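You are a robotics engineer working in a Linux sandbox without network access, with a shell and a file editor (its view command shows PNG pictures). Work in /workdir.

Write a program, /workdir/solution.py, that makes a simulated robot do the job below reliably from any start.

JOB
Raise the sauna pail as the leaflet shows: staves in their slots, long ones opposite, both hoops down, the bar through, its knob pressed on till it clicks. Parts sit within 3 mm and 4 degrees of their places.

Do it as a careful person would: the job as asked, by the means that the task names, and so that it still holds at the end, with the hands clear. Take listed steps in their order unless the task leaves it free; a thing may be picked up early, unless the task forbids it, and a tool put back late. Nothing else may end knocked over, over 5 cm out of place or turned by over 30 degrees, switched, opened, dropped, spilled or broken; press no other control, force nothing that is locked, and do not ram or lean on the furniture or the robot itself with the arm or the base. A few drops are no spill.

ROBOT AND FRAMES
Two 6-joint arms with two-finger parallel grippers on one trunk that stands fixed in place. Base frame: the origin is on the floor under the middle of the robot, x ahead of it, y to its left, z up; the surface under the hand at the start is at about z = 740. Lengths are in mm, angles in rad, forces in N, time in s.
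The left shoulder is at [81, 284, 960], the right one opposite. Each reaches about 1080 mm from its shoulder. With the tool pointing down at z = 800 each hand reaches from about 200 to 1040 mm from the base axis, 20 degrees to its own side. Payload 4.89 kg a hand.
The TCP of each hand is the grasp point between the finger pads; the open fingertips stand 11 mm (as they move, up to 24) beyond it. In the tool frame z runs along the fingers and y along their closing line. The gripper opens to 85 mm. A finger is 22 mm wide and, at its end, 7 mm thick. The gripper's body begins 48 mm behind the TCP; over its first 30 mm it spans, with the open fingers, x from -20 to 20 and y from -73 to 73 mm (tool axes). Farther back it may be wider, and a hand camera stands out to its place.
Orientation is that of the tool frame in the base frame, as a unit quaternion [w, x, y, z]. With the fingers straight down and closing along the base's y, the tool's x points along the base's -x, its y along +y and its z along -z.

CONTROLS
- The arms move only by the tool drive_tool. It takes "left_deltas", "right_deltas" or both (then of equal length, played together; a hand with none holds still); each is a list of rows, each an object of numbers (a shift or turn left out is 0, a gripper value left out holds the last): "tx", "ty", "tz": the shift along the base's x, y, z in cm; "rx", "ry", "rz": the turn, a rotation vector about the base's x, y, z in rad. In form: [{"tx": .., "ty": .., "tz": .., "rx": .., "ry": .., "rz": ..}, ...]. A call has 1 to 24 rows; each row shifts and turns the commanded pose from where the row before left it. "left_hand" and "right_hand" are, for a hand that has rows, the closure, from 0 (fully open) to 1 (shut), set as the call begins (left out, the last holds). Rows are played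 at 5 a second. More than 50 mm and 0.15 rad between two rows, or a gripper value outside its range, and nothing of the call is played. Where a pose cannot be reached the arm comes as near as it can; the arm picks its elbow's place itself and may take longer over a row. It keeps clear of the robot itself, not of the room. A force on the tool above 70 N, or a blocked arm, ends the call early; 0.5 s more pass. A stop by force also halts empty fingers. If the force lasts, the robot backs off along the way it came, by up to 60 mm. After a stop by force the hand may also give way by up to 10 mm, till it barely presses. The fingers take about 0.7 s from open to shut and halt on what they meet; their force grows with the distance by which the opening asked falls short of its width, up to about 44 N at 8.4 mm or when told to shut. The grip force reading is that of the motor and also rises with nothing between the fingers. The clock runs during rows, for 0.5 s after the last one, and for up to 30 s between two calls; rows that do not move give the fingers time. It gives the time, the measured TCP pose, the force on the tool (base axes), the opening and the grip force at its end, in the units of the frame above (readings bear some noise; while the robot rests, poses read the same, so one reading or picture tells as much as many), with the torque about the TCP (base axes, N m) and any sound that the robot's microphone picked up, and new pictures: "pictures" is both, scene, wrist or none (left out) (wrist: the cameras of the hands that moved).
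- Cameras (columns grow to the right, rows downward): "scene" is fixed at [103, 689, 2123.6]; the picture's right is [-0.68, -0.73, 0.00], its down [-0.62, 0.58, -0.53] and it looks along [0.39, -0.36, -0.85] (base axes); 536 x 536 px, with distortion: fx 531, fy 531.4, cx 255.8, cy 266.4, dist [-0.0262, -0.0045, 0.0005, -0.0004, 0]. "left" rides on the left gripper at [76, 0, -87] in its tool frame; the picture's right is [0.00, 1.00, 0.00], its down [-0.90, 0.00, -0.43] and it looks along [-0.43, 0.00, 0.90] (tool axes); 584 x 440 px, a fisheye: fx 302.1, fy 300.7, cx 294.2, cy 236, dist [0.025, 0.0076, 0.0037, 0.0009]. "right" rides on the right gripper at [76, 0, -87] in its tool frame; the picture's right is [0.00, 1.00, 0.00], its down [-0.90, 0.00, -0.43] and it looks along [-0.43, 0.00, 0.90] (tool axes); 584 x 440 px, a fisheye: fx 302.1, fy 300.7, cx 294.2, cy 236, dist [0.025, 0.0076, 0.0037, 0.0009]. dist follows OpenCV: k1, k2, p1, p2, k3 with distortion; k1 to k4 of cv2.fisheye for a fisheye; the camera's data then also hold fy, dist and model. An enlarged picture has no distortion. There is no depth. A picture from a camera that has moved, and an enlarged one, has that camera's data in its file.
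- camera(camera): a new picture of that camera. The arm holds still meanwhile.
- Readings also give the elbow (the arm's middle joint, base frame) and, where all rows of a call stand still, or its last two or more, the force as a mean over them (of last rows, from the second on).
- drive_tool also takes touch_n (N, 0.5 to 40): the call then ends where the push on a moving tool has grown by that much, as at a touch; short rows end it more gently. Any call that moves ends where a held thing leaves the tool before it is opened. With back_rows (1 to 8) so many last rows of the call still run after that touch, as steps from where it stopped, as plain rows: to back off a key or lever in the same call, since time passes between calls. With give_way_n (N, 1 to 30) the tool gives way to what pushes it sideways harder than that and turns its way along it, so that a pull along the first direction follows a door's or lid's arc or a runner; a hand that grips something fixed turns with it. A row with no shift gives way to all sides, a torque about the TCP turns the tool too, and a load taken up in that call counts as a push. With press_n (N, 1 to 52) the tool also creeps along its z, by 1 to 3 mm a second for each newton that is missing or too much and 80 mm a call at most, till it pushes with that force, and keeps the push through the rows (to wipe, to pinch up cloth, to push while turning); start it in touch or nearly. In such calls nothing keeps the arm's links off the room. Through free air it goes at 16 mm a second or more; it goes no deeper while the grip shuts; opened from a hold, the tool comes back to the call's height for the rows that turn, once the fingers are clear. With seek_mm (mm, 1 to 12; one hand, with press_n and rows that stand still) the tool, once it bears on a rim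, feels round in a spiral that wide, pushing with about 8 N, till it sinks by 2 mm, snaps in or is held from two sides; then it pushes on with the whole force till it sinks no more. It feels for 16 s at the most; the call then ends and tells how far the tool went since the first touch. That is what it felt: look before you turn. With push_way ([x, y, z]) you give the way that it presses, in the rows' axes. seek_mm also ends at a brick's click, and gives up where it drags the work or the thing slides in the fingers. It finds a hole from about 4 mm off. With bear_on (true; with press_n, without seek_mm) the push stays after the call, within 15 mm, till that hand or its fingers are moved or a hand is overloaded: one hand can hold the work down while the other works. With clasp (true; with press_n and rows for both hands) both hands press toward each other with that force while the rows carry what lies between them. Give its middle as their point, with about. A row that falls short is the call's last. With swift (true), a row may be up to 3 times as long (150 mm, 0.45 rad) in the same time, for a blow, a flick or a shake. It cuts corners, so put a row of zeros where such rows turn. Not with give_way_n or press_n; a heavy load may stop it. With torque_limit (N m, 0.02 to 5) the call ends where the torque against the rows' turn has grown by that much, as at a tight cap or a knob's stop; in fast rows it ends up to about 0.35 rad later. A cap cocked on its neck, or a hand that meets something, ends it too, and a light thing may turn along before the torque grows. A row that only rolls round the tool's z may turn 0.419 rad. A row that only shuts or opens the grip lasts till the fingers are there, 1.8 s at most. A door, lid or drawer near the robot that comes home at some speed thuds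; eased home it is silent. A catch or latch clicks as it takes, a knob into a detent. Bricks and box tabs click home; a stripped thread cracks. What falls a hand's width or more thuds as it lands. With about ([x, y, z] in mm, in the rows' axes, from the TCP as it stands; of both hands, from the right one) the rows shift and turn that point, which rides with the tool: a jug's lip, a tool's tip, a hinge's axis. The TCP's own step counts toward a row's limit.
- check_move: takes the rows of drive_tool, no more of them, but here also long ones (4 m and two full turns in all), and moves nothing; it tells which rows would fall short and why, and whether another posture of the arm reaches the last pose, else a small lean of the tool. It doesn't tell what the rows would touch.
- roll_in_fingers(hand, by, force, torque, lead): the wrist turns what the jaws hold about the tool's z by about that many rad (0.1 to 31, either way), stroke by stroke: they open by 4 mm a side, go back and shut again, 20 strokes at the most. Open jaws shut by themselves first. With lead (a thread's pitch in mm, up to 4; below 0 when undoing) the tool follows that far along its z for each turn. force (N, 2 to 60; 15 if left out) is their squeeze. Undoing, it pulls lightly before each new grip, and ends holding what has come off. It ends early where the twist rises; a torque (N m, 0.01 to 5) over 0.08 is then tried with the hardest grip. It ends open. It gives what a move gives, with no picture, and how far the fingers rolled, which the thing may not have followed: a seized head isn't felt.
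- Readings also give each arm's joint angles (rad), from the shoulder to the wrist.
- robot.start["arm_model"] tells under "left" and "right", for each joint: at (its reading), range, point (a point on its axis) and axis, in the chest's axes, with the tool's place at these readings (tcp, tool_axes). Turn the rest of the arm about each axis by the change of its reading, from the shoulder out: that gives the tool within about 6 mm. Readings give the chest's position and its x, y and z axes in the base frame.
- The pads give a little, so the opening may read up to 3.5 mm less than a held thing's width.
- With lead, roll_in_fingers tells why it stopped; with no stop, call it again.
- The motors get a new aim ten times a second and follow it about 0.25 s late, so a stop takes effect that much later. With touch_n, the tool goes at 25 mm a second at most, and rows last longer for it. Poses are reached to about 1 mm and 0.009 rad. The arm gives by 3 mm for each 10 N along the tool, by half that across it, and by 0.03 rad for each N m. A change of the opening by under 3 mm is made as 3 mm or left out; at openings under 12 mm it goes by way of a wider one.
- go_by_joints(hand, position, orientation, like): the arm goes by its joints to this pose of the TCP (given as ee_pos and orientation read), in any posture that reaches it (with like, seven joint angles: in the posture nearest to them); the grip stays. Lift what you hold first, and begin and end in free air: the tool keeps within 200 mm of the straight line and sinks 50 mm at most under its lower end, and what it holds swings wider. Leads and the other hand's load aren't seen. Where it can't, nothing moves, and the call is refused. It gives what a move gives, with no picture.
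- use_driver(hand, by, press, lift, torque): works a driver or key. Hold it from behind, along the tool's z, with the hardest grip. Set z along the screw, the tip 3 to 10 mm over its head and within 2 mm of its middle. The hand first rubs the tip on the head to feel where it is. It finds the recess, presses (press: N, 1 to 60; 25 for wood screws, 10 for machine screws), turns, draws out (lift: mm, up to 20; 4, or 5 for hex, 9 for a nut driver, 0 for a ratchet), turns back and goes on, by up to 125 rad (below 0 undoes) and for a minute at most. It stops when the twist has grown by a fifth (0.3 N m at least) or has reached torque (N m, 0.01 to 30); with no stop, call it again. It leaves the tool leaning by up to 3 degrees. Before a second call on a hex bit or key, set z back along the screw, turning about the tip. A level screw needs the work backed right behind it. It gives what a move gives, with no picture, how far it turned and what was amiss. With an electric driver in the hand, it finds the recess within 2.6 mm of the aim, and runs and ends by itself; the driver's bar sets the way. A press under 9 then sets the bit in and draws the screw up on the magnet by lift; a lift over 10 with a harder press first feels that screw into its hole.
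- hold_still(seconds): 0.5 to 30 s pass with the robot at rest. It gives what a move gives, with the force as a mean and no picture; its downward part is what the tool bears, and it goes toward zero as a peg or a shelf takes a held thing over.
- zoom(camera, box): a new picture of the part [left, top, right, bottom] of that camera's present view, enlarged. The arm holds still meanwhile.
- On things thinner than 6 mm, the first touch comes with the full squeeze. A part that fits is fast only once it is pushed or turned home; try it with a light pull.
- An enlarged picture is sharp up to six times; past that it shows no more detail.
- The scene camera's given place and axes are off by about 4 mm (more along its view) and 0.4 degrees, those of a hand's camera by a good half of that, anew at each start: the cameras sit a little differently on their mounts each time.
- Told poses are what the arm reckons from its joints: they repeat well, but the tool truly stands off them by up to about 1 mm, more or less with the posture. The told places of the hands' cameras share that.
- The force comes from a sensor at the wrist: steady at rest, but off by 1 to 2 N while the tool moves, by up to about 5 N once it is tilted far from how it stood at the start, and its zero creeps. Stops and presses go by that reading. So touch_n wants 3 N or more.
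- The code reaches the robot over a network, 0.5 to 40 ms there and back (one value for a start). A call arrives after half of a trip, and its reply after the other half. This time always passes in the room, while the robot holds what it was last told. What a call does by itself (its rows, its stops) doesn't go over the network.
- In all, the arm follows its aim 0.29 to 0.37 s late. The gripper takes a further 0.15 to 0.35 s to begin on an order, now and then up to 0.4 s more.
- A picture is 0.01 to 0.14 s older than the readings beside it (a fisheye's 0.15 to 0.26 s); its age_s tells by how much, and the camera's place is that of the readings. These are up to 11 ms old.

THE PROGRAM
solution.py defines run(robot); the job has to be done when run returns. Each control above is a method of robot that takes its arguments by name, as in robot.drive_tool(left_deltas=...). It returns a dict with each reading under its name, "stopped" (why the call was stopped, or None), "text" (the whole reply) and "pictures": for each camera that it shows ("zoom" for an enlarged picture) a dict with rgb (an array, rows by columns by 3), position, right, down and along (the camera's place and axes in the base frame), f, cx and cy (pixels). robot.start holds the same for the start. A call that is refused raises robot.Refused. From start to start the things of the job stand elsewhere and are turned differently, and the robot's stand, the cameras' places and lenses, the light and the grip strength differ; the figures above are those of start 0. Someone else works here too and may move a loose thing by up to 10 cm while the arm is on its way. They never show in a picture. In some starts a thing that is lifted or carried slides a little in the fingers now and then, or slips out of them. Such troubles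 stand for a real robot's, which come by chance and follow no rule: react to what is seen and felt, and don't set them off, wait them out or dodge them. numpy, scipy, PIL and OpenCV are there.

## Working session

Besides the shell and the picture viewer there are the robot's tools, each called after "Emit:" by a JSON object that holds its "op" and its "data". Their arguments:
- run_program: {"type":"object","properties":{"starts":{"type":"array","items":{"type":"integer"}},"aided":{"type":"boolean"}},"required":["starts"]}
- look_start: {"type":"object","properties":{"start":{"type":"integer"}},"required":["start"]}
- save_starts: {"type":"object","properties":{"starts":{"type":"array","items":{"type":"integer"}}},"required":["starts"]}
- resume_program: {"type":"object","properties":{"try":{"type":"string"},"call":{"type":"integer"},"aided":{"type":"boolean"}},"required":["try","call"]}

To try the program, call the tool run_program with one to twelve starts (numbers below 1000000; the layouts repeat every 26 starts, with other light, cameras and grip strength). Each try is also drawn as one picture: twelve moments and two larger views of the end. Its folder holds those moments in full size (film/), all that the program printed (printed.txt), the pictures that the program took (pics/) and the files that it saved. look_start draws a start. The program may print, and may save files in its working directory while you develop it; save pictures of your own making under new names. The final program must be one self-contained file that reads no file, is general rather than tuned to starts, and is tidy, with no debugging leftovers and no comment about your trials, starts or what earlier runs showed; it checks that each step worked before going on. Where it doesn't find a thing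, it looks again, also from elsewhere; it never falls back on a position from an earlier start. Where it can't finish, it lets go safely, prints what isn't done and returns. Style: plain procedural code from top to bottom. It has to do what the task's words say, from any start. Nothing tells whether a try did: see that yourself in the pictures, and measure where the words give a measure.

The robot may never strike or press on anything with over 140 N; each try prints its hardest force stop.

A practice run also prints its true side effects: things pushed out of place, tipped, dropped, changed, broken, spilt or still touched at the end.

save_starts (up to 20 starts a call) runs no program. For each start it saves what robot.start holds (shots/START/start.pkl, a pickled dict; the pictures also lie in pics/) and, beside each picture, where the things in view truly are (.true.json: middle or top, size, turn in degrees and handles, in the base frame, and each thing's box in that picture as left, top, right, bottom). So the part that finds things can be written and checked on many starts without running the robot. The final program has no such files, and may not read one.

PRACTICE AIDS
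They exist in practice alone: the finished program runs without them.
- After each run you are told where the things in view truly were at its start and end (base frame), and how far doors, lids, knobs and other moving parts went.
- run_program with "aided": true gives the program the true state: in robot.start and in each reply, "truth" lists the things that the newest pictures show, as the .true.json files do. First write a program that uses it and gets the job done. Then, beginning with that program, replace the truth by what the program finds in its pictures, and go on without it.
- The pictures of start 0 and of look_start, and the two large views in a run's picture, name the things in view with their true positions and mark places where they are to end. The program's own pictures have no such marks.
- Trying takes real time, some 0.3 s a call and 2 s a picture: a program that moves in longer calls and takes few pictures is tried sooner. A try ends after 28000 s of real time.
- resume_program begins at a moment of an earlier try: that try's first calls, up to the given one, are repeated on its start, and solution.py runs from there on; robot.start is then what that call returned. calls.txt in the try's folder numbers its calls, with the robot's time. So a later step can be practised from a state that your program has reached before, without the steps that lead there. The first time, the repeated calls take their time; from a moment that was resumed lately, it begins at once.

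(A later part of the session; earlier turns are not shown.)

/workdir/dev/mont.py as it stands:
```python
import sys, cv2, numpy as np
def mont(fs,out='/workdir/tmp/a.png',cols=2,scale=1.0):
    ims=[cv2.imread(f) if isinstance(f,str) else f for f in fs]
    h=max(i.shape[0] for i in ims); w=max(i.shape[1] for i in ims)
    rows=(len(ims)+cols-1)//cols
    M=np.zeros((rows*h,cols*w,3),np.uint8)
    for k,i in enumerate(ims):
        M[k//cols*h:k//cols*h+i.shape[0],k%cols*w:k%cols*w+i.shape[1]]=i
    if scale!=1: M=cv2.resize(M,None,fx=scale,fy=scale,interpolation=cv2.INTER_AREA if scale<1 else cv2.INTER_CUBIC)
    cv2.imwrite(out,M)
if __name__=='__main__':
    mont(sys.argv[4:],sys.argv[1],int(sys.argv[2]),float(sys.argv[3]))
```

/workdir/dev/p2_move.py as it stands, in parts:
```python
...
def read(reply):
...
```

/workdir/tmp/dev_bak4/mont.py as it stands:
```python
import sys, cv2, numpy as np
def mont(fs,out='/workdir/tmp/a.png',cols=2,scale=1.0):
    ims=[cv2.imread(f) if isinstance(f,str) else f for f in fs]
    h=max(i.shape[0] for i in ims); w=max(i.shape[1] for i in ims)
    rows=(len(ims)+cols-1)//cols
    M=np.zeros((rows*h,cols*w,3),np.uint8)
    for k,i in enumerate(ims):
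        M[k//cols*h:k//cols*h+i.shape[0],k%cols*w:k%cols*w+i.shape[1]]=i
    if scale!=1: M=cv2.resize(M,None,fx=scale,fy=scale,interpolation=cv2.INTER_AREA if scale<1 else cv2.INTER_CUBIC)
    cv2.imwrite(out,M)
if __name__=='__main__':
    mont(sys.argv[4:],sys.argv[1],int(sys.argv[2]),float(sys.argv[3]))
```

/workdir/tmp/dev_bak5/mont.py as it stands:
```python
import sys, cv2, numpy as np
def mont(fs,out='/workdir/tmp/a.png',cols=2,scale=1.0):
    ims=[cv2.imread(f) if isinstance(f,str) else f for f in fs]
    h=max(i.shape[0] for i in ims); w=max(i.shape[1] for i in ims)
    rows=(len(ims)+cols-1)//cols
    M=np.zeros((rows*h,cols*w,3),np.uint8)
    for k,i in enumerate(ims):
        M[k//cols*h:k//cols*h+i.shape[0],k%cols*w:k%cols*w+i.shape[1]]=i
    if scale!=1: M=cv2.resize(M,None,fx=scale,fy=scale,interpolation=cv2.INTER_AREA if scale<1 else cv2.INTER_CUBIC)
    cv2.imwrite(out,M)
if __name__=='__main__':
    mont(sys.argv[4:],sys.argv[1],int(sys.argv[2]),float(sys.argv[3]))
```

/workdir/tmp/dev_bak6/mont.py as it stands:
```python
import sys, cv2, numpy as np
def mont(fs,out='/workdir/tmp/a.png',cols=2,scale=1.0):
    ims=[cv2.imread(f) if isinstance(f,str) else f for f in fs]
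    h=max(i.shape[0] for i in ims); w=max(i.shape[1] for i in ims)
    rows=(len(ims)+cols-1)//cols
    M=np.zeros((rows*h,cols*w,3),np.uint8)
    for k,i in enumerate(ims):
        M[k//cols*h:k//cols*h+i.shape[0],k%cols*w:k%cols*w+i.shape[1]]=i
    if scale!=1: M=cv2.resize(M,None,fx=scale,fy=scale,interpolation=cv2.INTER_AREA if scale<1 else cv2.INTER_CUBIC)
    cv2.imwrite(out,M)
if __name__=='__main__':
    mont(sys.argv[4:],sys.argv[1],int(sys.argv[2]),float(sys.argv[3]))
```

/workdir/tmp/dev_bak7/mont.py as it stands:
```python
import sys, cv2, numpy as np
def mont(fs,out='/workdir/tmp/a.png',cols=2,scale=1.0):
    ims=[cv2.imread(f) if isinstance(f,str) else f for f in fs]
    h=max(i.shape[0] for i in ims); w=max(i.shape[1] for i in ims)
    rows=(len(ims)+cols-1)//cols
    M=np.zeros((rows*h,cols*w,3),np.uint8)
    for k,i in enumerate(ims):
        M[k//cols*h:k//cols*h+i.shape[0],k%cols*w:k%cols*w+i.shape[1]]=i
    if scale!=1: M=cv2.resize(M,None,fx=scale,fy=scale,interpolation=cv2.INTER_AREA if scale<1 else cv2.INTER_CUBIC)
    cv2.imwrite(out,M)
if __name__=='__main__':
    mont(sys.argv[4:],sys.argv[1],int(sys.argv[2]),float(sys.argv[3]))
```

View /workdir/tmp/a.png

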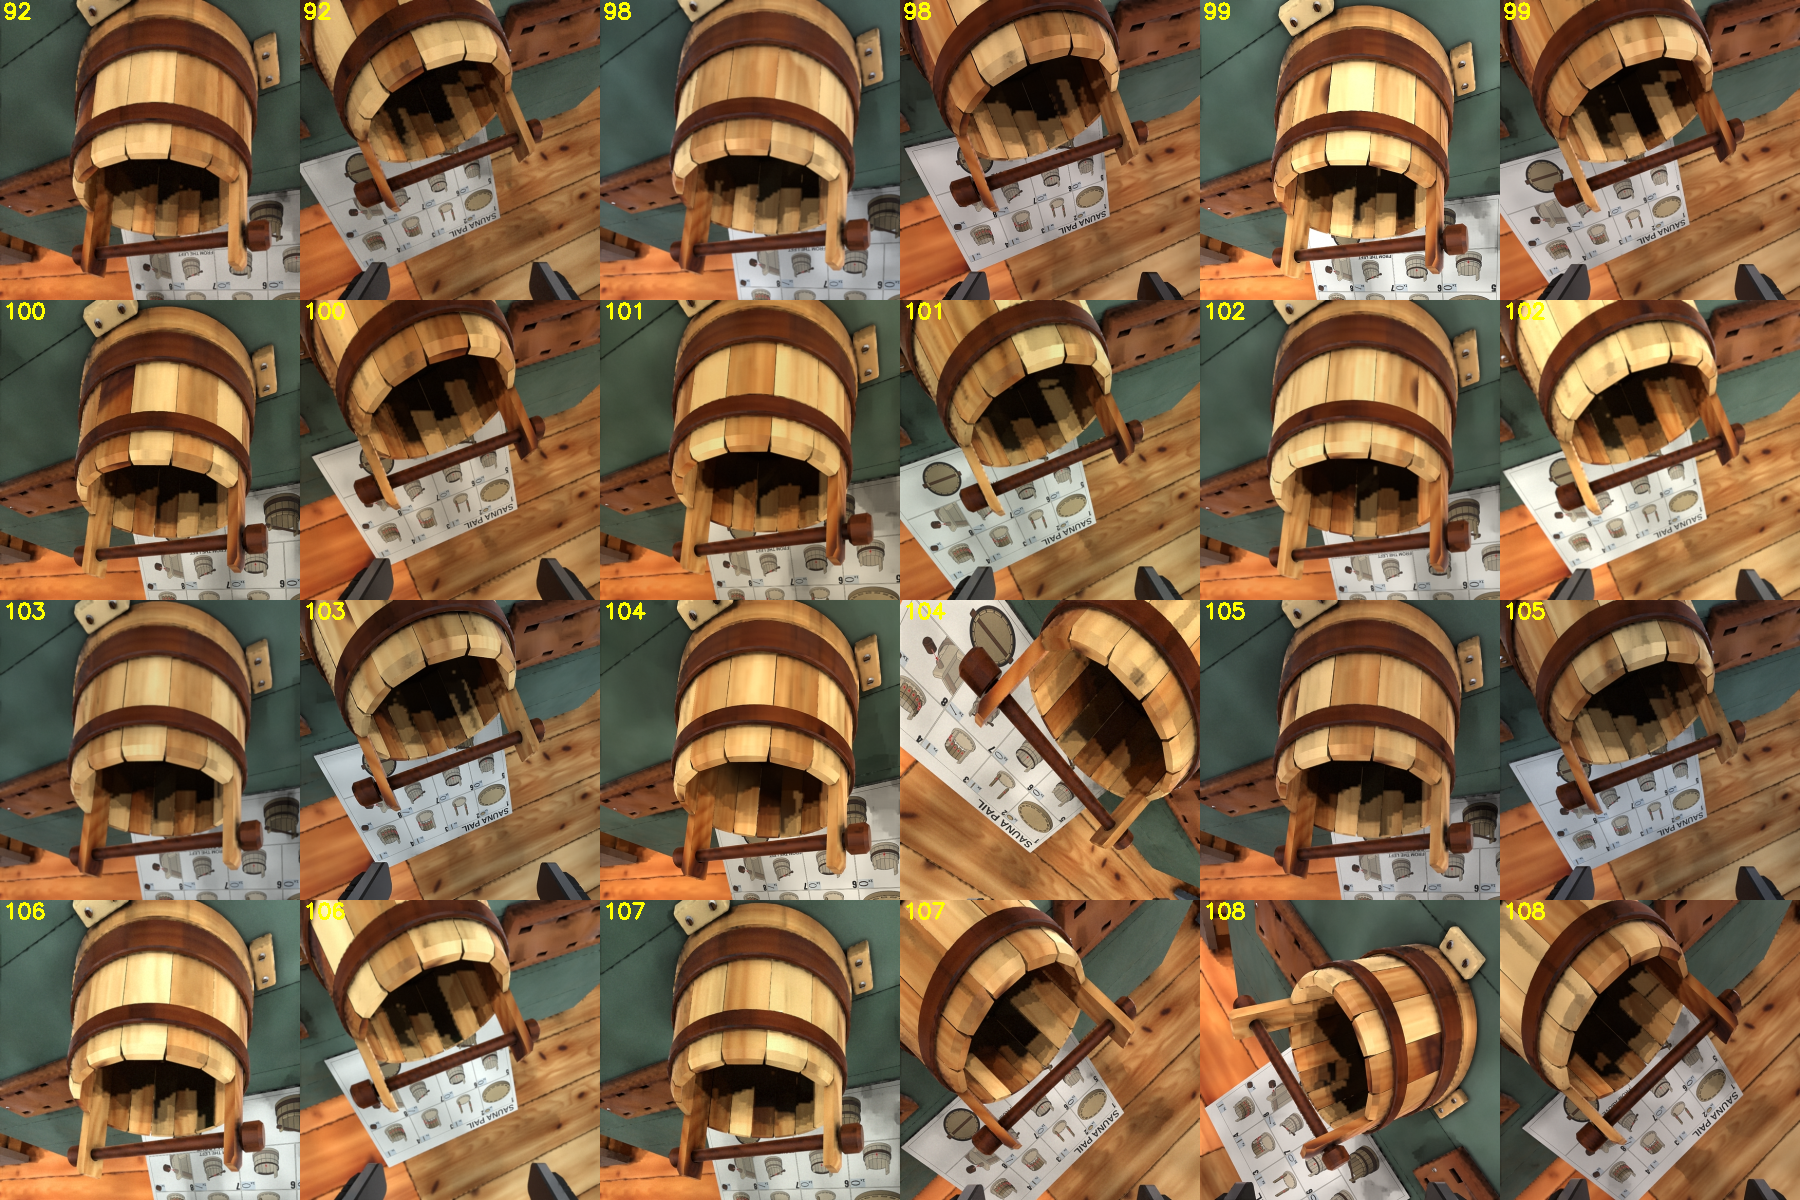

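```bash
cd /workdir && cat dev/ends.py; for s in 92 98 99 100 101 102 103 104 105 106 107 108; do echo "== $s"; grep -E "tip views|knob |  press |TROUBLE|upright" runs/029_start$s/log.txt | grep -v "stave\|part" | awk '/tip views/{t=t" "$(NF>0?0:0)} {print}' | grep -E "tip views|knob |upright" | cut -c1-120 | tail -9; done | head -130
```

```text
import sys,glob,os,cv2,numpy as np
sys.path.insert(0,'/workdir/dev')
from mont import mont
ims=[]
for d in sorted(glob.glob('/workdir/runs/%s_start*'%sys.argv[1]),key=lambda d:int(d.split('start')[1])):
    fs=sorted(glob.glob(d+'/pics/*zoom.png'),key=lambda f:int(os.path.basename(f).split('_')[0]))
    for k in (-7,-1):
        im=cv2.resize(cv2.imread(fs[k]),(300,300),interpolation=cv2.INTER_AREA); cv2.putText(im,d.split('start')[1],(3,18),0,0.7,(0,255,255),2); ims.append(im)
mont(ims,sys.argv[2],6,1.0)
== 92
[1365.3|1915| 134] === knob calls 889
[1379.6|1927| 134]    knob 0.64 [  0.03   0.29 177.5 ]
[1408.1|1950| 136]    knob 0.75 [  0.18   1.01 178.13]
[1417.5|1958| 136]    upright 0 10.3 [-0.4 -0.3  1. ] [ 0.52  0.26 -0.11]
[1448.6|1983| 138]    knob 0.68 [  0.02   0.94 177.97]
[1458.8|1991| 138]    upright 1 10.3 [0.  0.3 0.7] [0.64 0.2  0.87]
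[1487.3|2015| 140]    knob 0.73 [  0.26   1.07 177.89]
[1496.6|2023| 140]    upright 0 10.3 [0.2 0.4 0.9] [ 0.02 -0.64 -0.21]
[1527.7|2048| 142]    knob 0.71 [  0.16   1.17 177.89]
== 98
[1385.7|1971| 144]    tip views 250 0.85 [ -0.48 -17.99  -0.34] moved in hand [-0.48 -0.51  0.49  0.17 -0.5   0.38]
[1399.0|1986| 146] === knob calls 891
[1407.2|1994| 146] thing knob 0.96 (array([ 527.92, -565.24,  741.16]), array([-0., -0.,  1.])) [0.96 0.96 0.79 0.62] 25
[1407.2|1994| 147] pick right knob [ 527.91 -565.24  751.16] 1.4 (array([-0.69, -0.14, -0.71]), array([-0.69, -0.14,  0.
[1421.7|2007| 147] bring knob right 1.1 [ 707.87 -266.72  929.55] [ 0.01  0.71 -0.71] [-0.24  0.5   1.64  1.92  0.81 -1.
[1426.1|2014| 147] held right right views 259 knob 0.91 [0.92 0.22 0.33] [-0.4  -0.62 -0.  ] w 26.1 [0.94 0.82]
[1466.5|2135| 149] === knob calls 938
[1481.1|2146| 149]    knob 0.67 [  0.29   0.55 178.76]
[1511.1|2169| 151]    knob 0.73 [  0.18   0.65 178.57]
== 99
[1429.8|1996| 148] thing knob 0.96 (array([ 492.7 , -173.45,  740.64]), array([ 0., -0.,  1.])) [0.96 0.96 0.77 0.65] 25
[1429.8|1997| 148] pick right knob [ 492.73 -173.45  750.64] 1.5 (array([-0.59,  0.39, -0.71]), array([-0.59,  0.39,  0.
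[1443.1|2008| 148] bring knob right 1.1 [ 709.57 -164.94  930.29] [-0.    0.71 -0.71] [-0.08  0.53  1.63  2.08  0.79 -1.
[1448.3|2016| 149] held right right views 261 knob 0.89 [ 0.49 -0.38  0.07] [-1.02  1.22  0.  ] w 25.5 [0.92 0.77]
[1485.7|2113| 150] === knob calls 958
[1500.2|2123| 151]    knob 0.65 [ -0.11   0.08 177.32]
[1529.2|2144| 152]    knob 0.75 [  0.02   0.35 177.83]
[1538.1|2151| 153]    upright 0 10.5 [-0.9  0.4  0.1] [-0.01 -0.31 -0.75]
[1569.8|2177| 154]    knob 0.71 [  0.26   0.68 178.07]
== 100
[1372.9|1888| 140]    tip views 247 0.78 [ -0.68 -18.27  -0.2 ] moved in hand [-0.33 -0.67  0.25 -0.53 -0.68 -1.89]
[1387.2|1904| 141] === knob calls 876
[1395.5|1912| 142] thing knob 0.93 (array([ 528.28, -577.07,  740.48]), array([0.01, 0.  , 1.  ])) [0.93 0.93 0.75 0.6 ]
[1395.5|1913| 142] pick right knob [ 528.37 -577.07  750.48] 1.4 (array([-0.7 , -0.14, -0.7 ]), array([-0.69, -0.14,  0.
[1410.0|1925| 142] bring knob right 1.1 [ 709.23 -213.59  930.92] [-0.01  0.71 -0.7 ] [-0.15  0.51  1.63  1.98  0.8  -1.
[1414.5|1932| 142] held right right views 256 knob 0.86 [ 0.11 -0.77 -0.26] [-0.54  0.66  0.  ] w 25.8 [0.89 0.77]
[1456.8|2060| 144] === knob calls 923
[1471.5|2071| 144]    knob 0.66 [  0.33   0.59 177.69]
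[1500.8|2094| 146]    knob 0.75 [  0.03   0.28 177.69]
== 101
[1451.5|1919| 146] bring knob right 1.1 [ 761.17 -215.47  932.08] [-0.02  0.71 -0.71] [-0.14  0.63  1.43  1.89  0.8  -1.
[1458.6|1929| 147] held right right views 265 knob 0.9 [ 0.31 -0.18 -1.3 ] [ 0.29  0.6  -0.  ] w 25.9 [0.93 0.81]
[1501.3|2000| 148] === knob calls 952
[1516.1|2011| 149]    knob 0.66 [ -0.09   0.19 177.44]
[1545.9|2034| 150]    knob 0.71 [ -0.07   0.42 177.43]
[1556.0|2042| 151]    upright 0 10.4 [ 0.2 -0.1  0.4] [-0.25 -0.9  -0.46]
[1588.4|2068| 152]    knob 0.71 [  0.01   0.43 177.87]
[1598.3|2075| 152]    upright 0 10.4 [ 0.2 -0.2  0.5] [-0.35 -0.2   0.24]
[1630.8|2102| 154]    knob 0.72 [  0.03   0.4  177.55]
== 102
[1405.0|1940| 142]    tip views 254 0.78 [ -0.83 -18.19   0.35] moved in hand [-0.79 -0.75 -0.11 -0.41 -0.75 -1.83]
[1418.3|1955| 143] === knob calls 917
[1426.3|1963| 144] thing knob 0.92 (array([ 722.84, -536.03,  740.16]), array([-0., -0.,  1.])) [0.92 0.92 0.74 0.63] 25
[1426.3|1964| 144] pick right knob [ 722.84 -536.05  750.16] 1.6 (array([-0.  ,  0.71, -0.71]), array([-0.  ,  0.71,  0.
[1439.7|1976| 145] bring knob right 1.1 [ 759.91 -216.11  931.66] [ 0.    0.71 -0.71] [-0.15  0.62  1.46  1.94  0.8  -1.
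[1446.6|1986| 145] held right right views 263 knob 0.88 [ 0.46 -0.3   0.79] [-0.3   0.42  0.  ] w 25.5 [0.91 0.79]
[1480.0|2062| 146] === knob calls 957
[1494.7|2074| 147]    knob 0.71 [  0.15   0.5  177.62]
[1524.4|2096| 149]    knob 0.73 [  0.15   0.96 178.35]
== 103
[1543.0|2057| 169]    tip views 281 0.76 [ -0.34 -17.09   0.2 ] moved in hand [-0.24 -0.2   0.2   0.38 -0.22 -1.84]
[1555.8|2070| 171] === knob calls 973
[1564.3|2078| 171] thing knob 0.95 (array([ 546.52, -531.45,  741.12]), array([ 0., -0.,  1.])) [0.95 0.95 0.77 0.68] 28
[1564.3|2078| 172] pick right knob [ 546.54 -531.46  751.12] 1.4 (array([-0.69, -0.14, -0.71]), array([-0.69, -0.14,  0.
[1578.5|2089| 172] bring knob right 1.1 [ 759.66 -265.63  931.  ] [ 0.    0.71 -0.71] [-0.22  0.61  1.45  1.85  0.81 -1.
[1582.9|2096| 172] held right right views 290 knob 0.88 [-0.23 -0.53  0.28] [-1.69 -0.83 -0.  ] w 25.8 [0.91 0.78]
[1624.7|2198| 174] === knob calls 1020
[1639.5|2210| 174]    knob 0.69 [ -0.03  -0.18 177.88]
[1670.0|2232| 176]    knob 0.78 [ -0.    -0.27 178.08]
== 104
[1381.3|1876| 137]    tip views 252 0.86 [ -0.14 -17.52  -0.34] moved in hand [-0.33 -0.35 -0.16  0.53 -0.35 -0.21]
[1394.7|1892| 139] === knob calls 879
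[1402.7|1900| 139] thing knob 0.96 (array([ 694.24, -312.15,  740.81]), array([-0., -0.,  1.])) [0.96 0.95 0.81 0.68] 25
[1402.7|1901| 140] pick right knob [ 694.22 -312.17  750.81] 1.6 (array([-0.27,  0.65, -0.71]), array([-0.27,  0.65,  0.
[1416.8|1912| 140] bring knob right 1.1 [760.84 -18.29 932.04] [-0.    0.7  -0.71] [ 0.14  0.73  1.34  2.2   0.8  -1.38]
[1422.4|1921| 140] held right right views 261 knob 0.91 [0.47 0.4  0.67] [0.8  0.04 0.  ] w 25.8 [0.94 0.85]
[1464.2|2014| 142] === knob calls 926
[1479.3|2026| 142]    knob 0.8 [ -0.37  -0.94 177.4 ]
[1507.5|2049| 144]    knob 0.83 [ -0.27  -0.8  177.57]
== 105
[1633.4|2117| 192]    tip views 292 0.8 [ -1.21 -17.21  -0.11] moved in hand [ 0.11  0.   -0.51  0.42 -0.   -0.41]
[1646.8|2132| 193] === knob calls 996
[1654.9|2139| 194] thing knob 0.94 (array([ 593.03, -598.97,  740.7 ]), array([0., 0., 1.])) [0.94 0.94 0.77 0.65] 297
[1654.9|2140| 194] pick right knob [ 593.06 -598.95  750.7 ] 1.5 (array([-0.7 , -0.14, -0.7 ]), array([-0.69, -0.13,  0.
[1669.1|2151| 194] bring knob right 1.1 [ 709.58 -267.22  932.93] [ 0.    0.7  -0.71] [-0.23  0.5   1.62  1.9   0.82 -1.
[1673.6|2158| 194] held right right views 301 knob 0.89 [-0.11 -0.08  0.23] [ 0.66 -0.04  0.  ] w 25.6 [0.92 0.8 ]
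[1726.0|2279| 196] === knob calls 1050
[1741.0|2290| 197]    knob 0.68 [ -0.1   -0.24 178.23]
[1771.3|2312| 198]    knob 0.7 [  0.27   0.97 177.77]
== 106
[1329.3|1861| 134] thing knob 0.9 (array([ 560.7 , -469.02,  740.27]), array([-0.  , -0.01,  1.  ])) [0.9  0.9  0.72 0.6
[1329.3|1862| 135] pick right knob [ 560.68 -469.09  750.27] 1.4 (array([-0.39,  0.59, -0.7 ]), array([-0.39,  0.58,  0.
[1342.5|1873| 135] bring knob right 1.1 [ 710.2  -164.8   931.71] [-0.    0.7  -0.71] [-0.08  0.53  1.62  2.08  0.79 -1.
[1347.9|1882| 135] held right right views 250 knob 0.88 [ 0.22 -0.03  1.13] [ 0.01  0.13 -0.  ] w 25.9 [0.91 0.78]
[1385.1|1969| 137] === knob calls 910
[1399.5|1981| 137]    knob 0.74 [  0.05   0.8  178.17]
[1428.3|2004| 139]    knob 0.72 [ -0.3    0.48 177.62]
[1438.1|2012| 139]    upright 0 10.4 [0.1 0.6 0.4] [ 0.21 -0.41  0.53]
[1469.4|2037| 141]    knob 0.74 [  0.     1.05 178.49]
== 107
[1493.2|2007| 164]    tip views 276 0.88 [ -0.49 -17.51  -0.09] moved in hand [-0.29 -0.23 -0.63  0.64 -0.23 -0.18]
[1506.5|2022| 166] === knob calls 959
[1514.7|2030| 166] thing knob 0.94 (array([ 810.74, -415.2 ,  740.53]), array([0., 0., 1.])) [0.94 0.94 0.78 0.71] 281
[1514.7|2030| 167] pick right knob [ 810.78 -415.19  750.53] 1.6 (array([-0.  ,  0.71, -0.71]), array([0.  , 0.71, 0.71]
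[1528.8|2042| 167] bring knob right 1.1 [709.5  -65.62 932.37] [-0.    0.71 -0.7 ] [ 0.07  0.59  1.57  2.23  0.78 -1.47]
[1535.8|2052| 167] held right right views 285 knob 0.91 [ 0.57 -0.07  1.63] [-1.52 -0.35 -0.  ] w 25.9 [0.94 0.83]
[1573.8|2159| 169] === knob calls 1004
[1588.7|2170| 169]    knob 0.78 [ -0.47  -0.77 177.89]
[1618.2|2192| 171]    knob 0.73 [  0.12   0.64 177.63]
== 108
[1350.1|1892| 178] bring knob right 1.1 [710.03 -65.35 932.29] [ 0.    0.71 -0.71] [ 0.08  0.59  1.57  2.24  0.79 -1.46]
[1356.8|1902| 178] held right right views 277 knob 0.9 [0.56 0.07 0.84] [-0.51 -0.06 -0.  ] w 26.0 [0.93 0.81]
[1395.2|1995| 180] === knob calls 945
[1409.6|2006| 180]    knob 0.69 [ -0.01  -0.17 177.68]
[1438.3|2028| 182]    knob 0.7 [  0.13   0.18 178.06]
[1445.4|2034| 182]    upright 0 10.5 [-0.4  0.1  1.3] [0.2  0.34 0.47]
[1468.6|2055| 184]    knob 0.71 [  0.18   0.33 178.16]
[1476.5|2064| 184]    upright 1 10.5 [ 0.8 -0.3  1.4] [-0.31 -0.17  0.31]
[1500.8|2087| 186]    knob 0.7 [  0.18   0.37 178.03]
```

```bash
cd /workdir && for s in 92 98 99 100 101 102 103 104 105 106 107 108; do echo "== $s"; awk '/=== pail/{p=1} p' runs/029_start$s/log.txt | grep -E "ear|bar views|hoop " | sed -E 's/^\[[^]]*\] *//; s/views [0-9]+ \[\(.*\)\] //' | tail -5 | cut -c1-130; done
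```

```text
== 92
hoop wide [ 0.   -0.    1.    0.84 -0.06 -0.41]
hoop narrow [ 0.   -0.01  1.    0.76 -0.52 72.99]
bar views 281 0.83 head [  0.19  89.24 152.58] tip [ -1.46 -99.75 152.99]
ear 0 0.79 [ 0.71 -0.06  0.12]
ear 1 0.79 [ 0.31  0.29 -0.47]
== 98
hoop wide [ 0.02 -0.02  1.   -0.68  1.54 -0.57]
hoop narrow [-0.    0.    1.   -0.    1.51 73.14]
bar views 271 0.79 head [ -0.83  89.72 152.11] tip [ -0.51 -99.28 152.34]
ear 0 0.82 [ 0.11 -0.27 -0.47]
ear 1 0.78 [ 0.21  0.9  -0.78]
== 99
hoop wide [ 0.    0.    1.    0.43 -0.23 -0.1 ]
hoop narrow [-0.    0.    1.    1.23 -0.21 73.09]
bar views 280 0.85 head [  0.91  90.17 152.12] tip [ -0.02 -98.82 152.06]
ear 0 0.73 [1.62 0.13 0.21]
ear 1 0.83 [ 0.6   1.34 -0.86]
== 100
hoop wide [ 0.01 -0.01  1.    0.04 -0.16 -0.37]
hoop narrow [-0.    0.    1.    0.76 -0.08 72.93]
bar views 268 0.78 head [ -0.52  88.57 152.3 ] tip [  -1.39 -100.42  151.62]
ear 0 0.7 [ 0.44 -0.18  0.85]
ear 1 0.79 [-0.26 -0.39 -0.53]
== 101
hoop wide [-0.01 -0.02  1.    0.66  0.89  0.49]
hoop narrow [-0.01 -0.    1.    1.44  0.15 73.23]
bar views 291 0.83 head [  1.36  90.21 151.93] tip [ -0.02 -98.79 152.07]
ear 0 0.67 [ 1.04 -2.04 -1.09]
ear 1 0.74 [0.01 1.18 0.06]
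== 102
hoop wide [ 0.02  0.    1.   -0.6   0.01 -0.18]
hoop narrow [ 0.   -0.    1.   -0.12  0.62 72.94]
bar views 275 0.8 head [  0.78  87.63 151.97] tip [  -0.71 -101.36  152.51]
ear 0 0.72 [1.2  0.25 0.63]
ear 1 0.76 [ 0.11 -1.59 -0.86]
== 103
hoop wide [ 0.02  0.    1.   -0.34  0.34  0.36]
hoop narrow [-0.    0.    1.   -0.66  0.74 73.09]
bar views 302 0.79 head [  0.29  87.96 152.17] tip [  -0.15 -101.04  151.95]
ear 0 0.72 [0.23 0.22 0.24]
ear 1 0.81 [-1.09  0.26  0.02]
== 104
hoop wide [-0.   -0.    1.    0.13 -0.   -0.01]
hoop narrow [ 0.01 -0.    1.   -0.19  0.8  73.13]
bar views 273 0.83 head [ -0.26  87.77 152.85] tip [   0.17 -101.23  152.54]
ear 0 0.79 [ 0.65 -1.72  0.23]
ear 1 0.81 [-0.28  0.37 -0.  ]
== 105
hoop wide [ 0.02 -0.02  1.   -0.9   0.69 -0.39]
hoop narrow [-0.01  0.    1.    0.66  0.13 73.13]
bar views 313 0.85 head [ -0.5   89.23 152.16] tip [ -1.2  -99.77 152.2 ]
ear 0 0.72 [ 0.4  -0.33  1.06]
ear 1 0.77 [ 0.08  0.5  -0.84]
== 106
hoop wide [ 0.   -0.01  1.    0.52  0.06 -0.97]
hoop narrow [ 0.   -0.01  1.    0.65  1.21 72.54]
bar views 269 0.81 head [ -0.02  87.65 152.67] tip [  -1.32 -101.34  152.47]
ear 0 0.8 [ 1.01 -0.08 -0.22]
ear 1 0.75 [ 0.34 -0.11 -0.89]
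== 107
hoop wide [-0.   -0.01  1.    0.21  0.03 -0.17]
hoop narrow [-0.   -0.01  1.    0.39  0.31 72.91]
bar views 297 0.8 head [ -0.35  88.13 152.31] tip [  -1.16 -100.87  152.13]
ear 0 0.74 [0.43 0.31 0.16]
ear 1 0.85 [-0.72 -0.97 -0.65]
== 108
hoop wide [-0.01 -0.01  1.    0.22 -0.03 -1.09]
hoop narrow [-0.   -0.    1.    0.01  0.82 72.6 ]
bar views 303 0.83 head [ -0.44  89.84 151.67] tip [ -0.43 -99.16 152.26]
ear 0 0.75 [ 0.51 -0.98 -0.08]
ear 1 0.79 [ 0.04  1.21 -1.04]
```

```bash
cd /workdir && sed -n 226,296p runs/029_start105/log.txt | cut -c1-230
```

```text
[1010.7|1348| 112] held left left views 178 short 0.8 [ 1.92 -0.66 -1.85] [ 0.06 -0.51 -0.  ] w 10.4 [1.15 0.59 0.47 0.52]
[1018.8|1356| 112]       trim [ 0.19 -0.49  0.  ] [ 2.  -0.2 -0.5]
[1020.5|1358| 112]    seat 11 (0.0, 0.0) lag [0. 0. 0.] at [-0.03 -0.15  0.69] force [-0.75  1.53 -0.3 ] 10.4
[1025.5|1364| 112]    stands 11 views 180 0.78 [-0.66  0.53 -1.15]
[1025.5|1364| 112] === slot 10 short calls 621
[1034.1|1374| 113] look left [1020.92  187.32] views 182 left 1 [('s', 1021.0, 188.0, 748.0, 0.88)]
[1034.1|1374| 113] drag left [1014.45  189.21  781.15] [ 0.3  -0.   -0.96] [-65.   0.   0.] 1.4
[1044.6|1381| 113] TROUBLE the stave wasn't felt where it was seen
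[1054.9|1394| 116] look left [1020.98  187.76] views 185 left 2 [('s', 1074.0, 205.0, 747.0, 0.85), ('s', 889.0, 290.0, 748.0, 0.83)]
[1054.9|1394| 116] pick left short [888.8  290.04 747.74] 0.8 (np.float64(48.0), array([0., 0.]), np.float64(5.0), np.float64(0.0)) 55.0
[1063.5|1400| 116]    check view 188 0.88 [ 0.33  0.49 -0.09]
[1069.9|1405| 116]    shut 34.8 [ 0.2 -0.2 -0.5]
[1072.6|1408| 116] meet left [ 719.24 -380.5   914.09] [ 0.27 -0.58 -0.77] [ 0.26  0.81 -0.53] grasp [ -1.5   0.  104. ] [ 0.  0. -1.] 11.0
[1081.3|1418| 117] held left right views 189 short 0.86 [-0.06 -0.47 -1.11] [ 0.1  -0.56  4.16] w 34.8 [0.89 0.55 0.48 0.49]
[1086.4|1424| 117]    taken 10.4 [ 3.3  1.4 -0.9] [1.6 1.9 2. ]
[1091.7|1429| 117]    late width left 85.0
[1097.9|1438| 117] held right right views 191 short 0.74 [-0.35 -0.27  0.72] [-0.32  0.85  0.01] w 10.4 [1.08 0.57 0.49 0.48]
[1105.9|1447| 117]       trim [-2.05  0.26  0.  ] [0.5 0.8 0.8]
[1107.0|1449| 117]       trim [-0.97  0.25  0.  ] [1.3 0.7 0.8]
[1108.2|1450| 117]       trim [-0.97  0.25  0.  ] [1.6 0.7 0.7]
[1111.0|1455| 117]    seat 10 (0.0, 0.0) lag [-3.19  0.61  0.  ] at [ 0.15 -0.04 -0.12] force [-1.98  0.7   6.  ] 10.4
[1116.0|1463| 117]    stands 10 views 193 0.79 [0.28 0.84 0.4 ]
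[1116.0|1463| 117] === slot 9 short calls 675
[1123.9|1471| 119] look left [1073.83  205.07] views 195 left 1 [('s', 1074.0, 205.0, 748.0, 0.9)]
[1123.9|1471| 119] drag left [1060.89  206.78  781.05] [ 0.56 -0.   -0.83] [-90.   0.   0.] 6.9
[1134.5|1479| 119] TROUBLE the stave wasn't felt where it was seen
[1144.2|1493| 123] look left [1073.83  205.36] views 198 left 1 [('s', 1073.0, 205.0, 748.0, 0.86)]
[1144.2|1493| 123] drag left [1060.22  206.76  781.49] [ 0.56 -0.   -0.83] [-86.93 -23.29   0.  ] 7.2
[1156.4|1502| 123] TROUBLE the stave wasn't felt where it was seen
[1170.5|1519| 127] look left [1073.15  205.34] views 201 left 1 [('s', 1075.0, 205.0, 748.0, 0.87)]
[1170.5|1519| 127] drag left [1061.96  206.39  781.1 ] [ 0.56 -0.   -0.83] [-86.93  23.29   0.  ] 7.6
[1183.9|1529| 127] TROUBLE the stave wasn't felt where it was seen
[1217.9|1576| 132] easel 0.58 [240.    -8.   -24.09] -0.10452846326765347
[1217.9|1618| 164] survey 2 views 204 [('s', 1074.0, 205.0, 748.0, 0.79), ('s', 901.0, -503.0, 748.0, 0.77)]
[1217.9|1620| 166] thing bar 0.71 (array([534.  , -51.12, 760.91]), array([ 0., -1., -0.])) [0.71 0.58 0.43 0.38] 204
[1217.9|1622| 167] thing knob 0.79 (array([ 592.51, -599.52,  739.95]), array([-0.  ,  0.02,  1.  ])) [0.79 0.73 0.64 0.62] 204
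[1217.9|1622| 168] thing wide 0.78 (array([559.86, 122.56, 740.98]), array([-0.,  0.,  1.])) [0.78 0.47 0.  ] 204
[1217.9|1623| 168] thing narrow 0.77 (array([ 612.81, -439.96,  738.52]), array([0., 0., 1.])) [0.77 0.5  0.  ] 204
[1253.4|1652| 172] look left [1074.89  204.97] views 228 left 2 [('s', 1074.0, 206.0, 748.0, 0.85)]
[1263.0|1661| 173] look right [ 900.7  -502.51] views 231 left 2 [('s', 901.0, -502.0, 747.0, 0.89)]
[1263.0|1661| 173] pick right short [ 900.95 -502.47  746.75] 0.7 (np.float64(48.0), array([0., 0.]), np.float64(5.0), np.float64(0.0)) 55.0
[1268.0|1666| 173]    check view 234 0.92 [-0.1   0.17 -0.4 ]
[1273.6|1670| 173]    shut 33.2 [1.3 0.8 1.3]
[1276.3|1672| 173] meet right [ 719.24 -380.5   914.09] [-0.37  0.59 -0.71] [ 0.74 -0.29 -0.61] grasp [ -1.5   0.  104. ] [ 0.  0. -1.] 11.0
[1282.0|1680| 173] held right left views 235 short 0.85 [0.17 1.1  1.03] [-0.32 -0.55 -0.65] w 33.2 [0.88 0.58 0.48 0.43]
[1287.3|1685| 174]    taken 10.4 [ 2.4  1.6 -0.1] [3.5 1.1 0.9]
[1307.9|1711| 174] held left left views 237 short 0.77 [ 1.44 -0.82  0.08] [-0.24 -0.32 -0.  ] w 10.4 [1.08 0.61 0.54 0.5 ]
[1315.9|1719| 174]       trim [1.32 0.51 0.  ] [-0.3  0.7 -0.6]
[1317.0|1720| 174]       trim [ 0.52 -0.09  0.  ] [-0.4  0.2 -0.7]
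[1318.8|1723| 174]    seat 9 (0.0, 0.0) lag [1.06 0.41 0.  ] at [ 0.44 -0.29 -0.32] force [0.22 0.02 0.8 ] 10.4
[1323.9|1731| 175]    stands 9 views 239 0.85 [-0.09 -0.41 -1.36]
[1323.9|1731| 175] === slot 8 short calls 794
[1332.7|1740| 176] look left [1074.2   205.59] views 241 left 1 [('s', 1074.0, 205.0, 748.0, 0.86)]
[1332.7|1740| 176] drag left [1061.54  206.81  780.87] [ 0.56 -0.   -0.83] [-90.   0.   0.] 7.0
[1342.8|1747| 176] TROUBLE the stave wasn't felt where it was seen
[1352.5|1760| 179] look left [1074.46  205.4 ] views 244 left 1 [('s', 1075.0, 205.0, 748.0, 0.85)]
[1352.5|1760| 179] drag left [1062.34  206.75  781.17] [ 0.56 -0.   -0.83] [-86.93 -23.29   0.  ] 7.3
[1364.4|1769| 179]    touched left left 5.3 [1.5 0.6 0.1]
[1368.8|1773| 179]    dragged [978.3 183.5 779.1] [4.5 1.  8.1]
[1374.7|1778| 179] travel cut short left [ 942.96  166.34 1042.69] 820
[1376.7|1782| 181] look left [1075.26  205.33] views 247 left 1 [('s', 989.0, 182.0, 747.0, 0.84)]
[1376.7|1782| 181] pick left short [989.07 181.79 747.22] 6.5 (np.float64(8.0), array([-25.,  12.]), np.float64(1.5), np.float64(0.0)) 55.0
[1382.5|1786| 181]    check view 249 0.86 [ 0.86  0.23 -0.07]
[1388.9|1791| 181]    shut 33.2 [ 0.4 -0.2  0.4]
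[1391.5|1793| 181] meet left [719.24  79.5  914.09] [-0.6  -0.68 -0.41] [ 0.49  0.6  -0.63] grasp [ -1.5   0.  104. ] [ 0.  0. -1.] 11.0
[1398.6|1801| 182] held left right views 250 short 0.84 [ 1.65 -0.53 -0.61] [ 0.48 -0.76  4.02] w 33.2 [0.87 0.51 0.56 0.48]
[1403.8|1806| 182]    taken 10.4 [ 1.8  0.9 -1.2] [-1.   2.7  2.4]
[1414.5|1820| 182] held right right views 252 short 0.76 [ 1.07 -1.26  0.65] [-0.48 -0.32 -0.01] w 10.4 [1.07 0.56 0.54 0.49]
[1422.5|1829| 182]       trim [-0.38  0.67  0.  ] [0.1 1.2 1. ]
[1423.7|1831| 182]       trim [-0.55  0.6   0.  ] [0.3 1.2 0.9]
[1424.8|1834| 182]       trim [ 0.05 -0.16  0.  ] [0.4 0.8 0.4]
```

```bash
cd /workdir && grep -n "^def " dev/p8_stave.py dev/p2_move.py | cut -c1-110; python3 - <<'E'
import re
s=open('/workdir/dev/p8_stave.py').read()
for n in ('plan_drag','drag'):
    m=re.search(r'^def %s\(.*?(?=^def |\Z)'%n,s,re.S|re.M)
    print(m.group(0) if m else n+' none')
s=open('/workdir/dev/p2_move.py').read()
for n in ('reach_down','drive','go','trim'):
    m=re.search(r'^def %s\(.*?(?=^def |\Z)'%n,s,re.S|re.M)
    print(m.group(0) if m else n+' none')
E
```

```text
dev/p8_stave.py:6:def move(robot, goals, widths=None, still=1):
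dev/p8_stave.py:15:def calibrate(robot, hand):
dev/p8_stave.py:30:def survey(robot, rows=2):
dev/p8_stave.py:51:def take_stock(robot, rows=2):
dev/p8_stave.py:74:def look_at(robot, hand, centre, radius, height=260.0):
dev/p8_stave.py:90:def look_for_staves(robot, hand, centre, radius=125.0):
dev/p8_stave.py:106:def pail_view(robot, hand, points):
dev/p8_stave.py:113:def view_pail(robot, points, eyes):
dev/p8_stave.py:127:def spot_turn(views):
dev/p8_stave.py:138:def look_at_base(robot):
dev/p8_stave.py:156:def hold(hand, kind, grip, width, lead=0.03):
dev/p8_stave.py:165:def load_balls(kind):
dev/p8_stave.py:173:def holder():
dev/p8_stave.py:178:def holds(hand):
dev/p8_stave.py:183:def has_stave_by_end(hand):
dev/p8_stave.py:187:def require_hold(hand):
dev/p8_stave.py:192:def forget_load(hand):
dev/p8_stave.py:196:def between_pads(kind, grip, width):
dev/p8_stave.py:209:def held_pose(hand):
dev/p8_stave.py:213:def fit_held(held, tool, T, views, slipped=False):
dev/p8_stave.py:230:def locate_held(robot, holder, judge):
dev/p8_stave.py:253:def reach_down(robot, hand, T, force=5.0, still=0):
dev/p8_stave.py:261:def feel_down(robot, hand, T, most, still=0):
dev/p8_stave.py:272:def trim(robot, hand, T, point, trimmed=np.eye(4), way=EZ):
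dev/p8_stave.py:285:def back_off(robot, hand, back=35.0, up=55.0):
dev/p8_stave.py:290:def take(robot, kind, S, plan, covers=()):
dev/p8_stave.py:315:def pick_up(robot, kind, S, plan, covers=()):
dev/p8_stave.py:325:def drag(robot, plan):
dev/p8_stave.py:338:def park(robot, hand, T):
dev/p8_stave.py:358:def hand_over(robot, giver, slot):
dev/p8_stave.py:395:def ready_for(hand, slot):
dev/p8_stave.py:401:def push_home(robot, hand, home):
dev/p8_stave.py:412:def find_slot(robot, hand, slot):
dev/p8_stave.py:435:def stand_stave(robot, hand, slot):
dev/p8_stave.py:465:def spot_stave(slot, views):
dev/p8_stave.py:477:def check_stave(robot, slot):
dev/p8_stave.py:494:def hinders(stave, slot):
dev/p8_stave.py:503:def stave_gap(stave, others):
dev/p8_stave.py:508:def count_near(stave, places):
dev/p8_stave.py:512:def wanted_staves(slot, kind):
dev/p8_stave.py:521:def choose_stave(slot, kind):
dev/p8_stave.py:546:def fetch_stave(robot, slot, kind):
dev/p8_stave.py:572:def recover(robot):
dev/p8_stave.py:587:def fill_slot(robot, slot, kind):
dev/p8_stave.py:613:def next_slot():
dev/p8_stave.py:625:def raise_staves(robot):
dev/p8_stave.py:647:def get_ready(robot):
dev/p2_move.py:2:def read(reply):
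dev/p2_move.py:13:def drive(robot, paths, widths=None, still=0, **options):
dev/p2_move.py:39:def straight(start, end, step=30.0):
dev/p2_move.py:46:def go(robot, hand, *poses, step=30.0, width=None, **options):
dev/p2_move.py:53:def set_width(robot, hand, width):
dev/p2_move.py:58:def along_route(route, t):
dev/p2_move.py:65:def rest_pose(hand):
dev/p2_move.py:69:def strain(hand, T):
dev/p2_move.py:74:def find_route(hand, goal, boxes, apart=None):
dev/p2_move.py:103:def eased(start, end, count):
dev/p2_move.py:109:def rows_needed(hand, start, end):
dev/p2_move.py:120:def route_rows(routes):
dev/p2_move.py:131:def follow(robot, routes, goals, widths, still):
dev/p2_move.py:148:def travel(robot, goals, widths=None, still=1):
plan_drag none
def drag(robot, plan):
    """Presses on a stave with the shut fingertips and draws it along."""
    hand, T = plan["hand"], plan["tool"]
    trace("drag", hand, T[:3, 3], T[:3, 2], plan["way"], round(plan["cost"], 1))  #DEV
    move(robot, {hand: approach(T)[0]}, {hand: 0})
    feel_down(robot, hand, approach(T)[2], 1.0)
    if not 0 < reach_down(robot, hand, T @ shift(z=7), 4.0) < 18:
        raise Trouble("the stave wasn't felt where it was seen")
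    go(robot, hand, pose_of(plan["way"]) @ arms[hand]["aim"], step=5.0, press_n=8.0, push_way=[0, 0, -1])
    trace("   dragged", arms[hand]["pose"][:3, 3], arms[hand]["force"])  #DEV
    back_off(robot, hand)



reach_down none
def drive(robot, paths, widths=None, still=0, **options):
    """Plays a list of tool poses for each hand, then rows at rest. Returns the last reply."""
    count = max(len(path) for path in paths.values()) + still
    rows, ends = {}, {}
    for hand, path in paths.items():
        poses = np.array([arms[hand]["aim"]] + list(path))
        steps = np.zeros((count, 6))
        if len(path):
            steps[:len(path)] = np.hstack([np.diff(poses[:, :3, 3], axis=0) / 10, turn_between(poses[:-1], poses[1:])])
        rows[hand] = [dict(zip(("tx", "ty", "tz", "rx", "ry", "rz"), map(float, step))) for step in steps]
        ends[hand] = poses[-1]
    for hand, width in (widths or {}).items():
        options[hand + "_hand"] = float(np.clip(1 - width / OPEN, 0, 1))
    for first in range(0, count, 24):
        reply = read(robot.drive_tool(**{hand + "_deltas": rows[hand][first:first + 24] for hand in paths}, **options))
        trace_reply(reply, paths, ends, options)  #DEV
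        if reply["stopped"]:
            break
    for hand in paths:
        arm = arms[hand]
        give = 5 + 0.6 * length(arm["force"])
        astray = length((arm["pose"] - ends[hand])[:3, 3]) > give or length(turn_between(arm["pose"], ends[hand])) > 0.1
        arm["aim"] = arm["pose"] if reply["stopped"] or astray or "press_n" in options else ends[hand]
    return reply



def go(robot, hand, *poses, step=30.0, width=None, **options):
    """Moves the tool along straight lines through the poses."""
    corners = [arms[hand]["aim"]] + list(poses)
    path = np.concatenate([straight(a, b, step) for a, b in zip(corners, corners[1:])])
    return drive(robot, {hand: path}, None if width is None else {hand: width}, **options)



trim none
```

```bash
cd /workdir && grep -h -A3 "\] drag " runs/02[4-9]*/log.txt | grep -E "drag |touched|TROUBLE|dragged" | cut -c1-140 | head -70; sed -n '620,636p' runs/029_start105/calls.txt | cut -c1-420
```

```text
[ 103.0| 370|  61] drag right [ 729.46 -263.59  795.73] [ 0.  0. -1.] [-28.98  -7.76   0.  ] -1.6
[ 113.9| 376|  61]    touched right left 9.8 [ 0.1 -1.   0.9]
[ 115.7| 378|  61]    dragged [ 701.5 -271.   797.3] [ 1.8 -0.2  4.9]
[1649.8|2148| 150] drag left [1014.63  190.07  782.09] [ 0.3  -0.   -0.96] [30.  0.  0.] -0.2
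[1658.3|2155| 150]    touched left left 4.0 [-0.7 -0.1 -0.5]
[1659.5|2156| 150]    dragged [1025.2  189.5  778.9] [-3.  -0.4  8.3]
[1667.4|2165| 152] drag left [1020.13  187.89  783.21] [ 0.56 -0.   -0.83] [30.  0.  0.] 2.6
[1677.1|2172| 152] TROUBLE the stave wasn't felt where it was seen
[1687.2|2185| 155] drag left [1021.84  187.55  783.06] [ 0.56 -0.   -0.83] [-21.21  21.21   0.  ] 2.7
[1697.5|2192| 155]    touched left left 2.3 [-2.8 -0.2 -0.4]
[1699.3|2194| 155]    dragged [1004.6  206.2  779.2] [-1.  -4.1  6.7]
[1273.1|1734| 141] drag right [ 856.08 -189.09  778.17] [ 0.  0. -1.] [21.21 21.21  0.  ] -1.5
[1282.2|1742| 141]    touched right left 6.8 [-0.4 -0.8  2.1]
[1284.1|1744| 141]    dragged [ 877.8 -169.1  777.9] [-2.6 -3.1  8.4]
[1573.3|2139| 162] drag right [774.52 -85.52 778.71] [ 0.  0. -1.] [62.79 16.82  0.  ] -0.3
[1582.8|2147| 162]    touched right left 5.7 [-0.2 -0.7  2. ]
[1586.0|2150| 162]    dragged [835.  -68.8 777.1] [-2.7 -0.9  7.5]
[ 468.9| 780|  79] drag left [848.66  16.41 792.81] [ 0.  0. -1.] [ 32.5  -56.29   0.  ] -0.2
[ 478.2| 787|  79] TROUBLE the stave wasn't felt where it was seen
[ 533.8| 844|  87] drag left [852.05  18.68 787.11] [ 0.  0. -1.] [ 45.96 -45.96   0.  ] 2.5
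[ 544.6| 852|  87] TROUBLE the stave wasn't felt where it was seen
[ 614.5| 957| 123] drag left [852.26  18.43 779.45] [ 0.  0. -1.] [ 32.5  -56.29   0.  ] 3.5
[ 626.0| 966| 123]    touched left left 5.7 [ 0.3 -1.4  0.9]
[ 628.7| 969| 123]    dragged [874.9 -18.6 777.9] [-0.8  3.1  7.9]
[ 265.6| 537|  69] drag left [915.97 159.99 789.66] [ 0.  0. -1.] [ 21.21 -21.21   0.  ] -1.3
[ 278.1| 545|  69] TROUBLE the stave wasn't felt where it was seen
[ 453.4| 824| 163] drag left [876.41 198.31 779.15] [ 0.  0. -1.] [ 7.76 28.98  0.  ] -1.5
[ 463.9| 832| 163]    touched left left 6.0 [0.7 0.4 1.4]
[ 465.7| 833| 163]    dragged [883.9 226.  778. ] [-1.4 -3.1  8.4]
[1323.6|1858| 212] drag left [859.51  89.3  778.69] [ 0.  0. -1.] [28.98  7.76  0.  ] -1.4
[1332.7|1865| 212]    touched left left 6.4 [0.6 0.6 2.1]
[1334.6|1867| 212]    dragged [888.3  97.6 777.9] [-3.2 -0.5  7.3]
[1126.9|1514| 126] drag left [901.54 109.8  778.25] [ 0.  0. -1.] [23.29 86.93  0.  ] 1.7
[1137.0|1522| 126]    touched left left 6.4 [0.2 0.3 0.4]
[1141.5|1527| 126]    dragged [923.1 195.1 777.5] [-0.2 -3.9  7.8]
[1061.8|1502| 137] drag left [846.37 132.73 778.97] [ 0.  0. -1.] [ 25.98 -15.     0.  ] -1.5
[1071.1|1509| 137]    touched left left 6.3 [0.3 0.7 0.8]
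[1073.2|1511| 137]    dragged [871.1 120.5 777.5] [-2.3  2.9  8.3]
[ 388.2| 666|  71] drag right [ 839.9  -192.59  779.  ] [ 0.  0. -1.] [21.21 21.21  0.  ] 2.5
[ 398.5| 673|  71]    touched right left 6.2 [-0.5 -0.4  1.8]
[ 400.6| 675|  71]    dragged [ 862.  -170.7  778. ] [-1.9 -2.7  7.9]
[ 979.9|1343| 109] drag right [ 995.01 -285.48  780.68] [ 0.3  -0.   -0.96] [-45.   0.   0.] 0.7
[ 989.4|1350| 109]    touched right left 5.6 [-0.5  0.2 -0.1]
[ 991.9|1352| 109]    dragged [ 952.  -284.8  779.1] [3.  0.4 6.4]
[ 169.5| 457|  62] drag left [767.5   34.92 779.71] [ 0.  0. -1.] [ 25.98 -15.     0.  ] 2.6
[ 181.6| 464|  63]    touched left left 4.7 [ 0.2 -0.9  0.8]
[ 183.6| 465|  63]    dragged [792.9  20.7 777.3] [-3.3  0.2  8.2]
[1001.9|1341| 108] drag right [922.77  14.25 780.05] [ 0.3  -0.   -0.96] [-21.21 -21.21   0.  ] 0.2
[1011.7|1349| 108]    touched right left 6.4 [-0.2  0.2 -0.7]
[1013.7|1351| 108]    dragged [902.3  -5.3 779.3] [3.  2.9 6.9]
[ 167.3| 455|  60] drag right [ 770.13 -136.86  782.12] [ 0.  0. -1.] [25.98 15.    0.  ] -0.4
[ 178.3| 461|  60]    touched right left 2.9 [0.1 0.1 1.8]
[ 180.2| 463|  60]    dragged [ 795.2 -121.6  777.6] [-3.5 -2.5  8.8]
[1087.5|1457| 131] drag left [864.6  275.25 778.89] [ 0.  0. -1.] [30.  0.  0.] -1.5
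[1097.4|1465| 131]    touched left left 4.9 [-1.1  1.8  1.4]
[1099.2|1466| 131]    dragged [894.8 275.7 776.7] [-2.8  0.6  7.1]
[ 107.8| 438|  62] drag right [ 729.45 -264.4   798.33] [ 0.  0. -1.] [-28.98  -7.76   0.  ] -1.6
[ 119.3| 446|  62]    touched right left 7.7 [ 0.1 -1.   0.8]
[ 121.2| 448|  62]    dragged [ 701.6 -272.7  797.5] [ 1.5 -0.5  4.7]
[ 164.1| 512|  70] drag left [721.58 -16.9  790.68] [ 0.  0. -1.] [ 43.47 -11.65   0.  ] 2.9
[ 174.7| 519|  70] TROUBLE the stave wasn't felt where it was seen
[1225.7|1819| 175] drag right [790.34 -83.97 779.4 ] [ 0.  0. -1.] [62.79 16.82  0.  ] 0.1
[1235.7|1827| 175]    touched right left 6.1 [-1.2  0.6  2.1]
[1239.0|1831| 175]    dragged [852.3 -69.  778.1] [-3.9 -0.4  8. ]
[ 425.4| 809|  91] drag right [836.62  26.94 793.11] [ 0.  0. -1.] [ 32.5  -56.29   0.  ] 0.3
[ 436.6| 817|  91] TROUBLE the stave wasn't felt where it was seen
[ 450.6| 835|  94] drag right [837.45  29.72 789.27] [ 0.  0. -1.] [ 32.5  -56.29   0.  ] 2.0
[ 465.1| 846|  94]    touched right left 5.4 [0.2 0.3 0. ]
[ 468.4| 850|  95]    dragged [870.5 -25.6 777.6] [-1.9  3.7  8.5]
[ 288.5| 661|  90] drag left [910.34 165.06 790.39] [ 0.21 -0.21 -0.96] [28.98  7.76  0.  ] -0.2
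620 1025.5 s zoom
621 1025.6 s zoom
622 1029.6 s drive_tool
623 1029.7 s zoom
624 1031.7 s drive_tool
625 1031.7 s zoom
626 1034.1 s drive_tool
627 1034.2 s zoom
628 1039.1 s drive_tool
629 1042.0 s drive_tool
630 1044.6 s drive_tool
631 1045.5 s drive_tool
632 1046.9 s drive_tool
633 1047.8 s drive_tool
634 1050.8 s drive_tool
635 1050.8 s zoom
636 1052.8 s drive_tool
```

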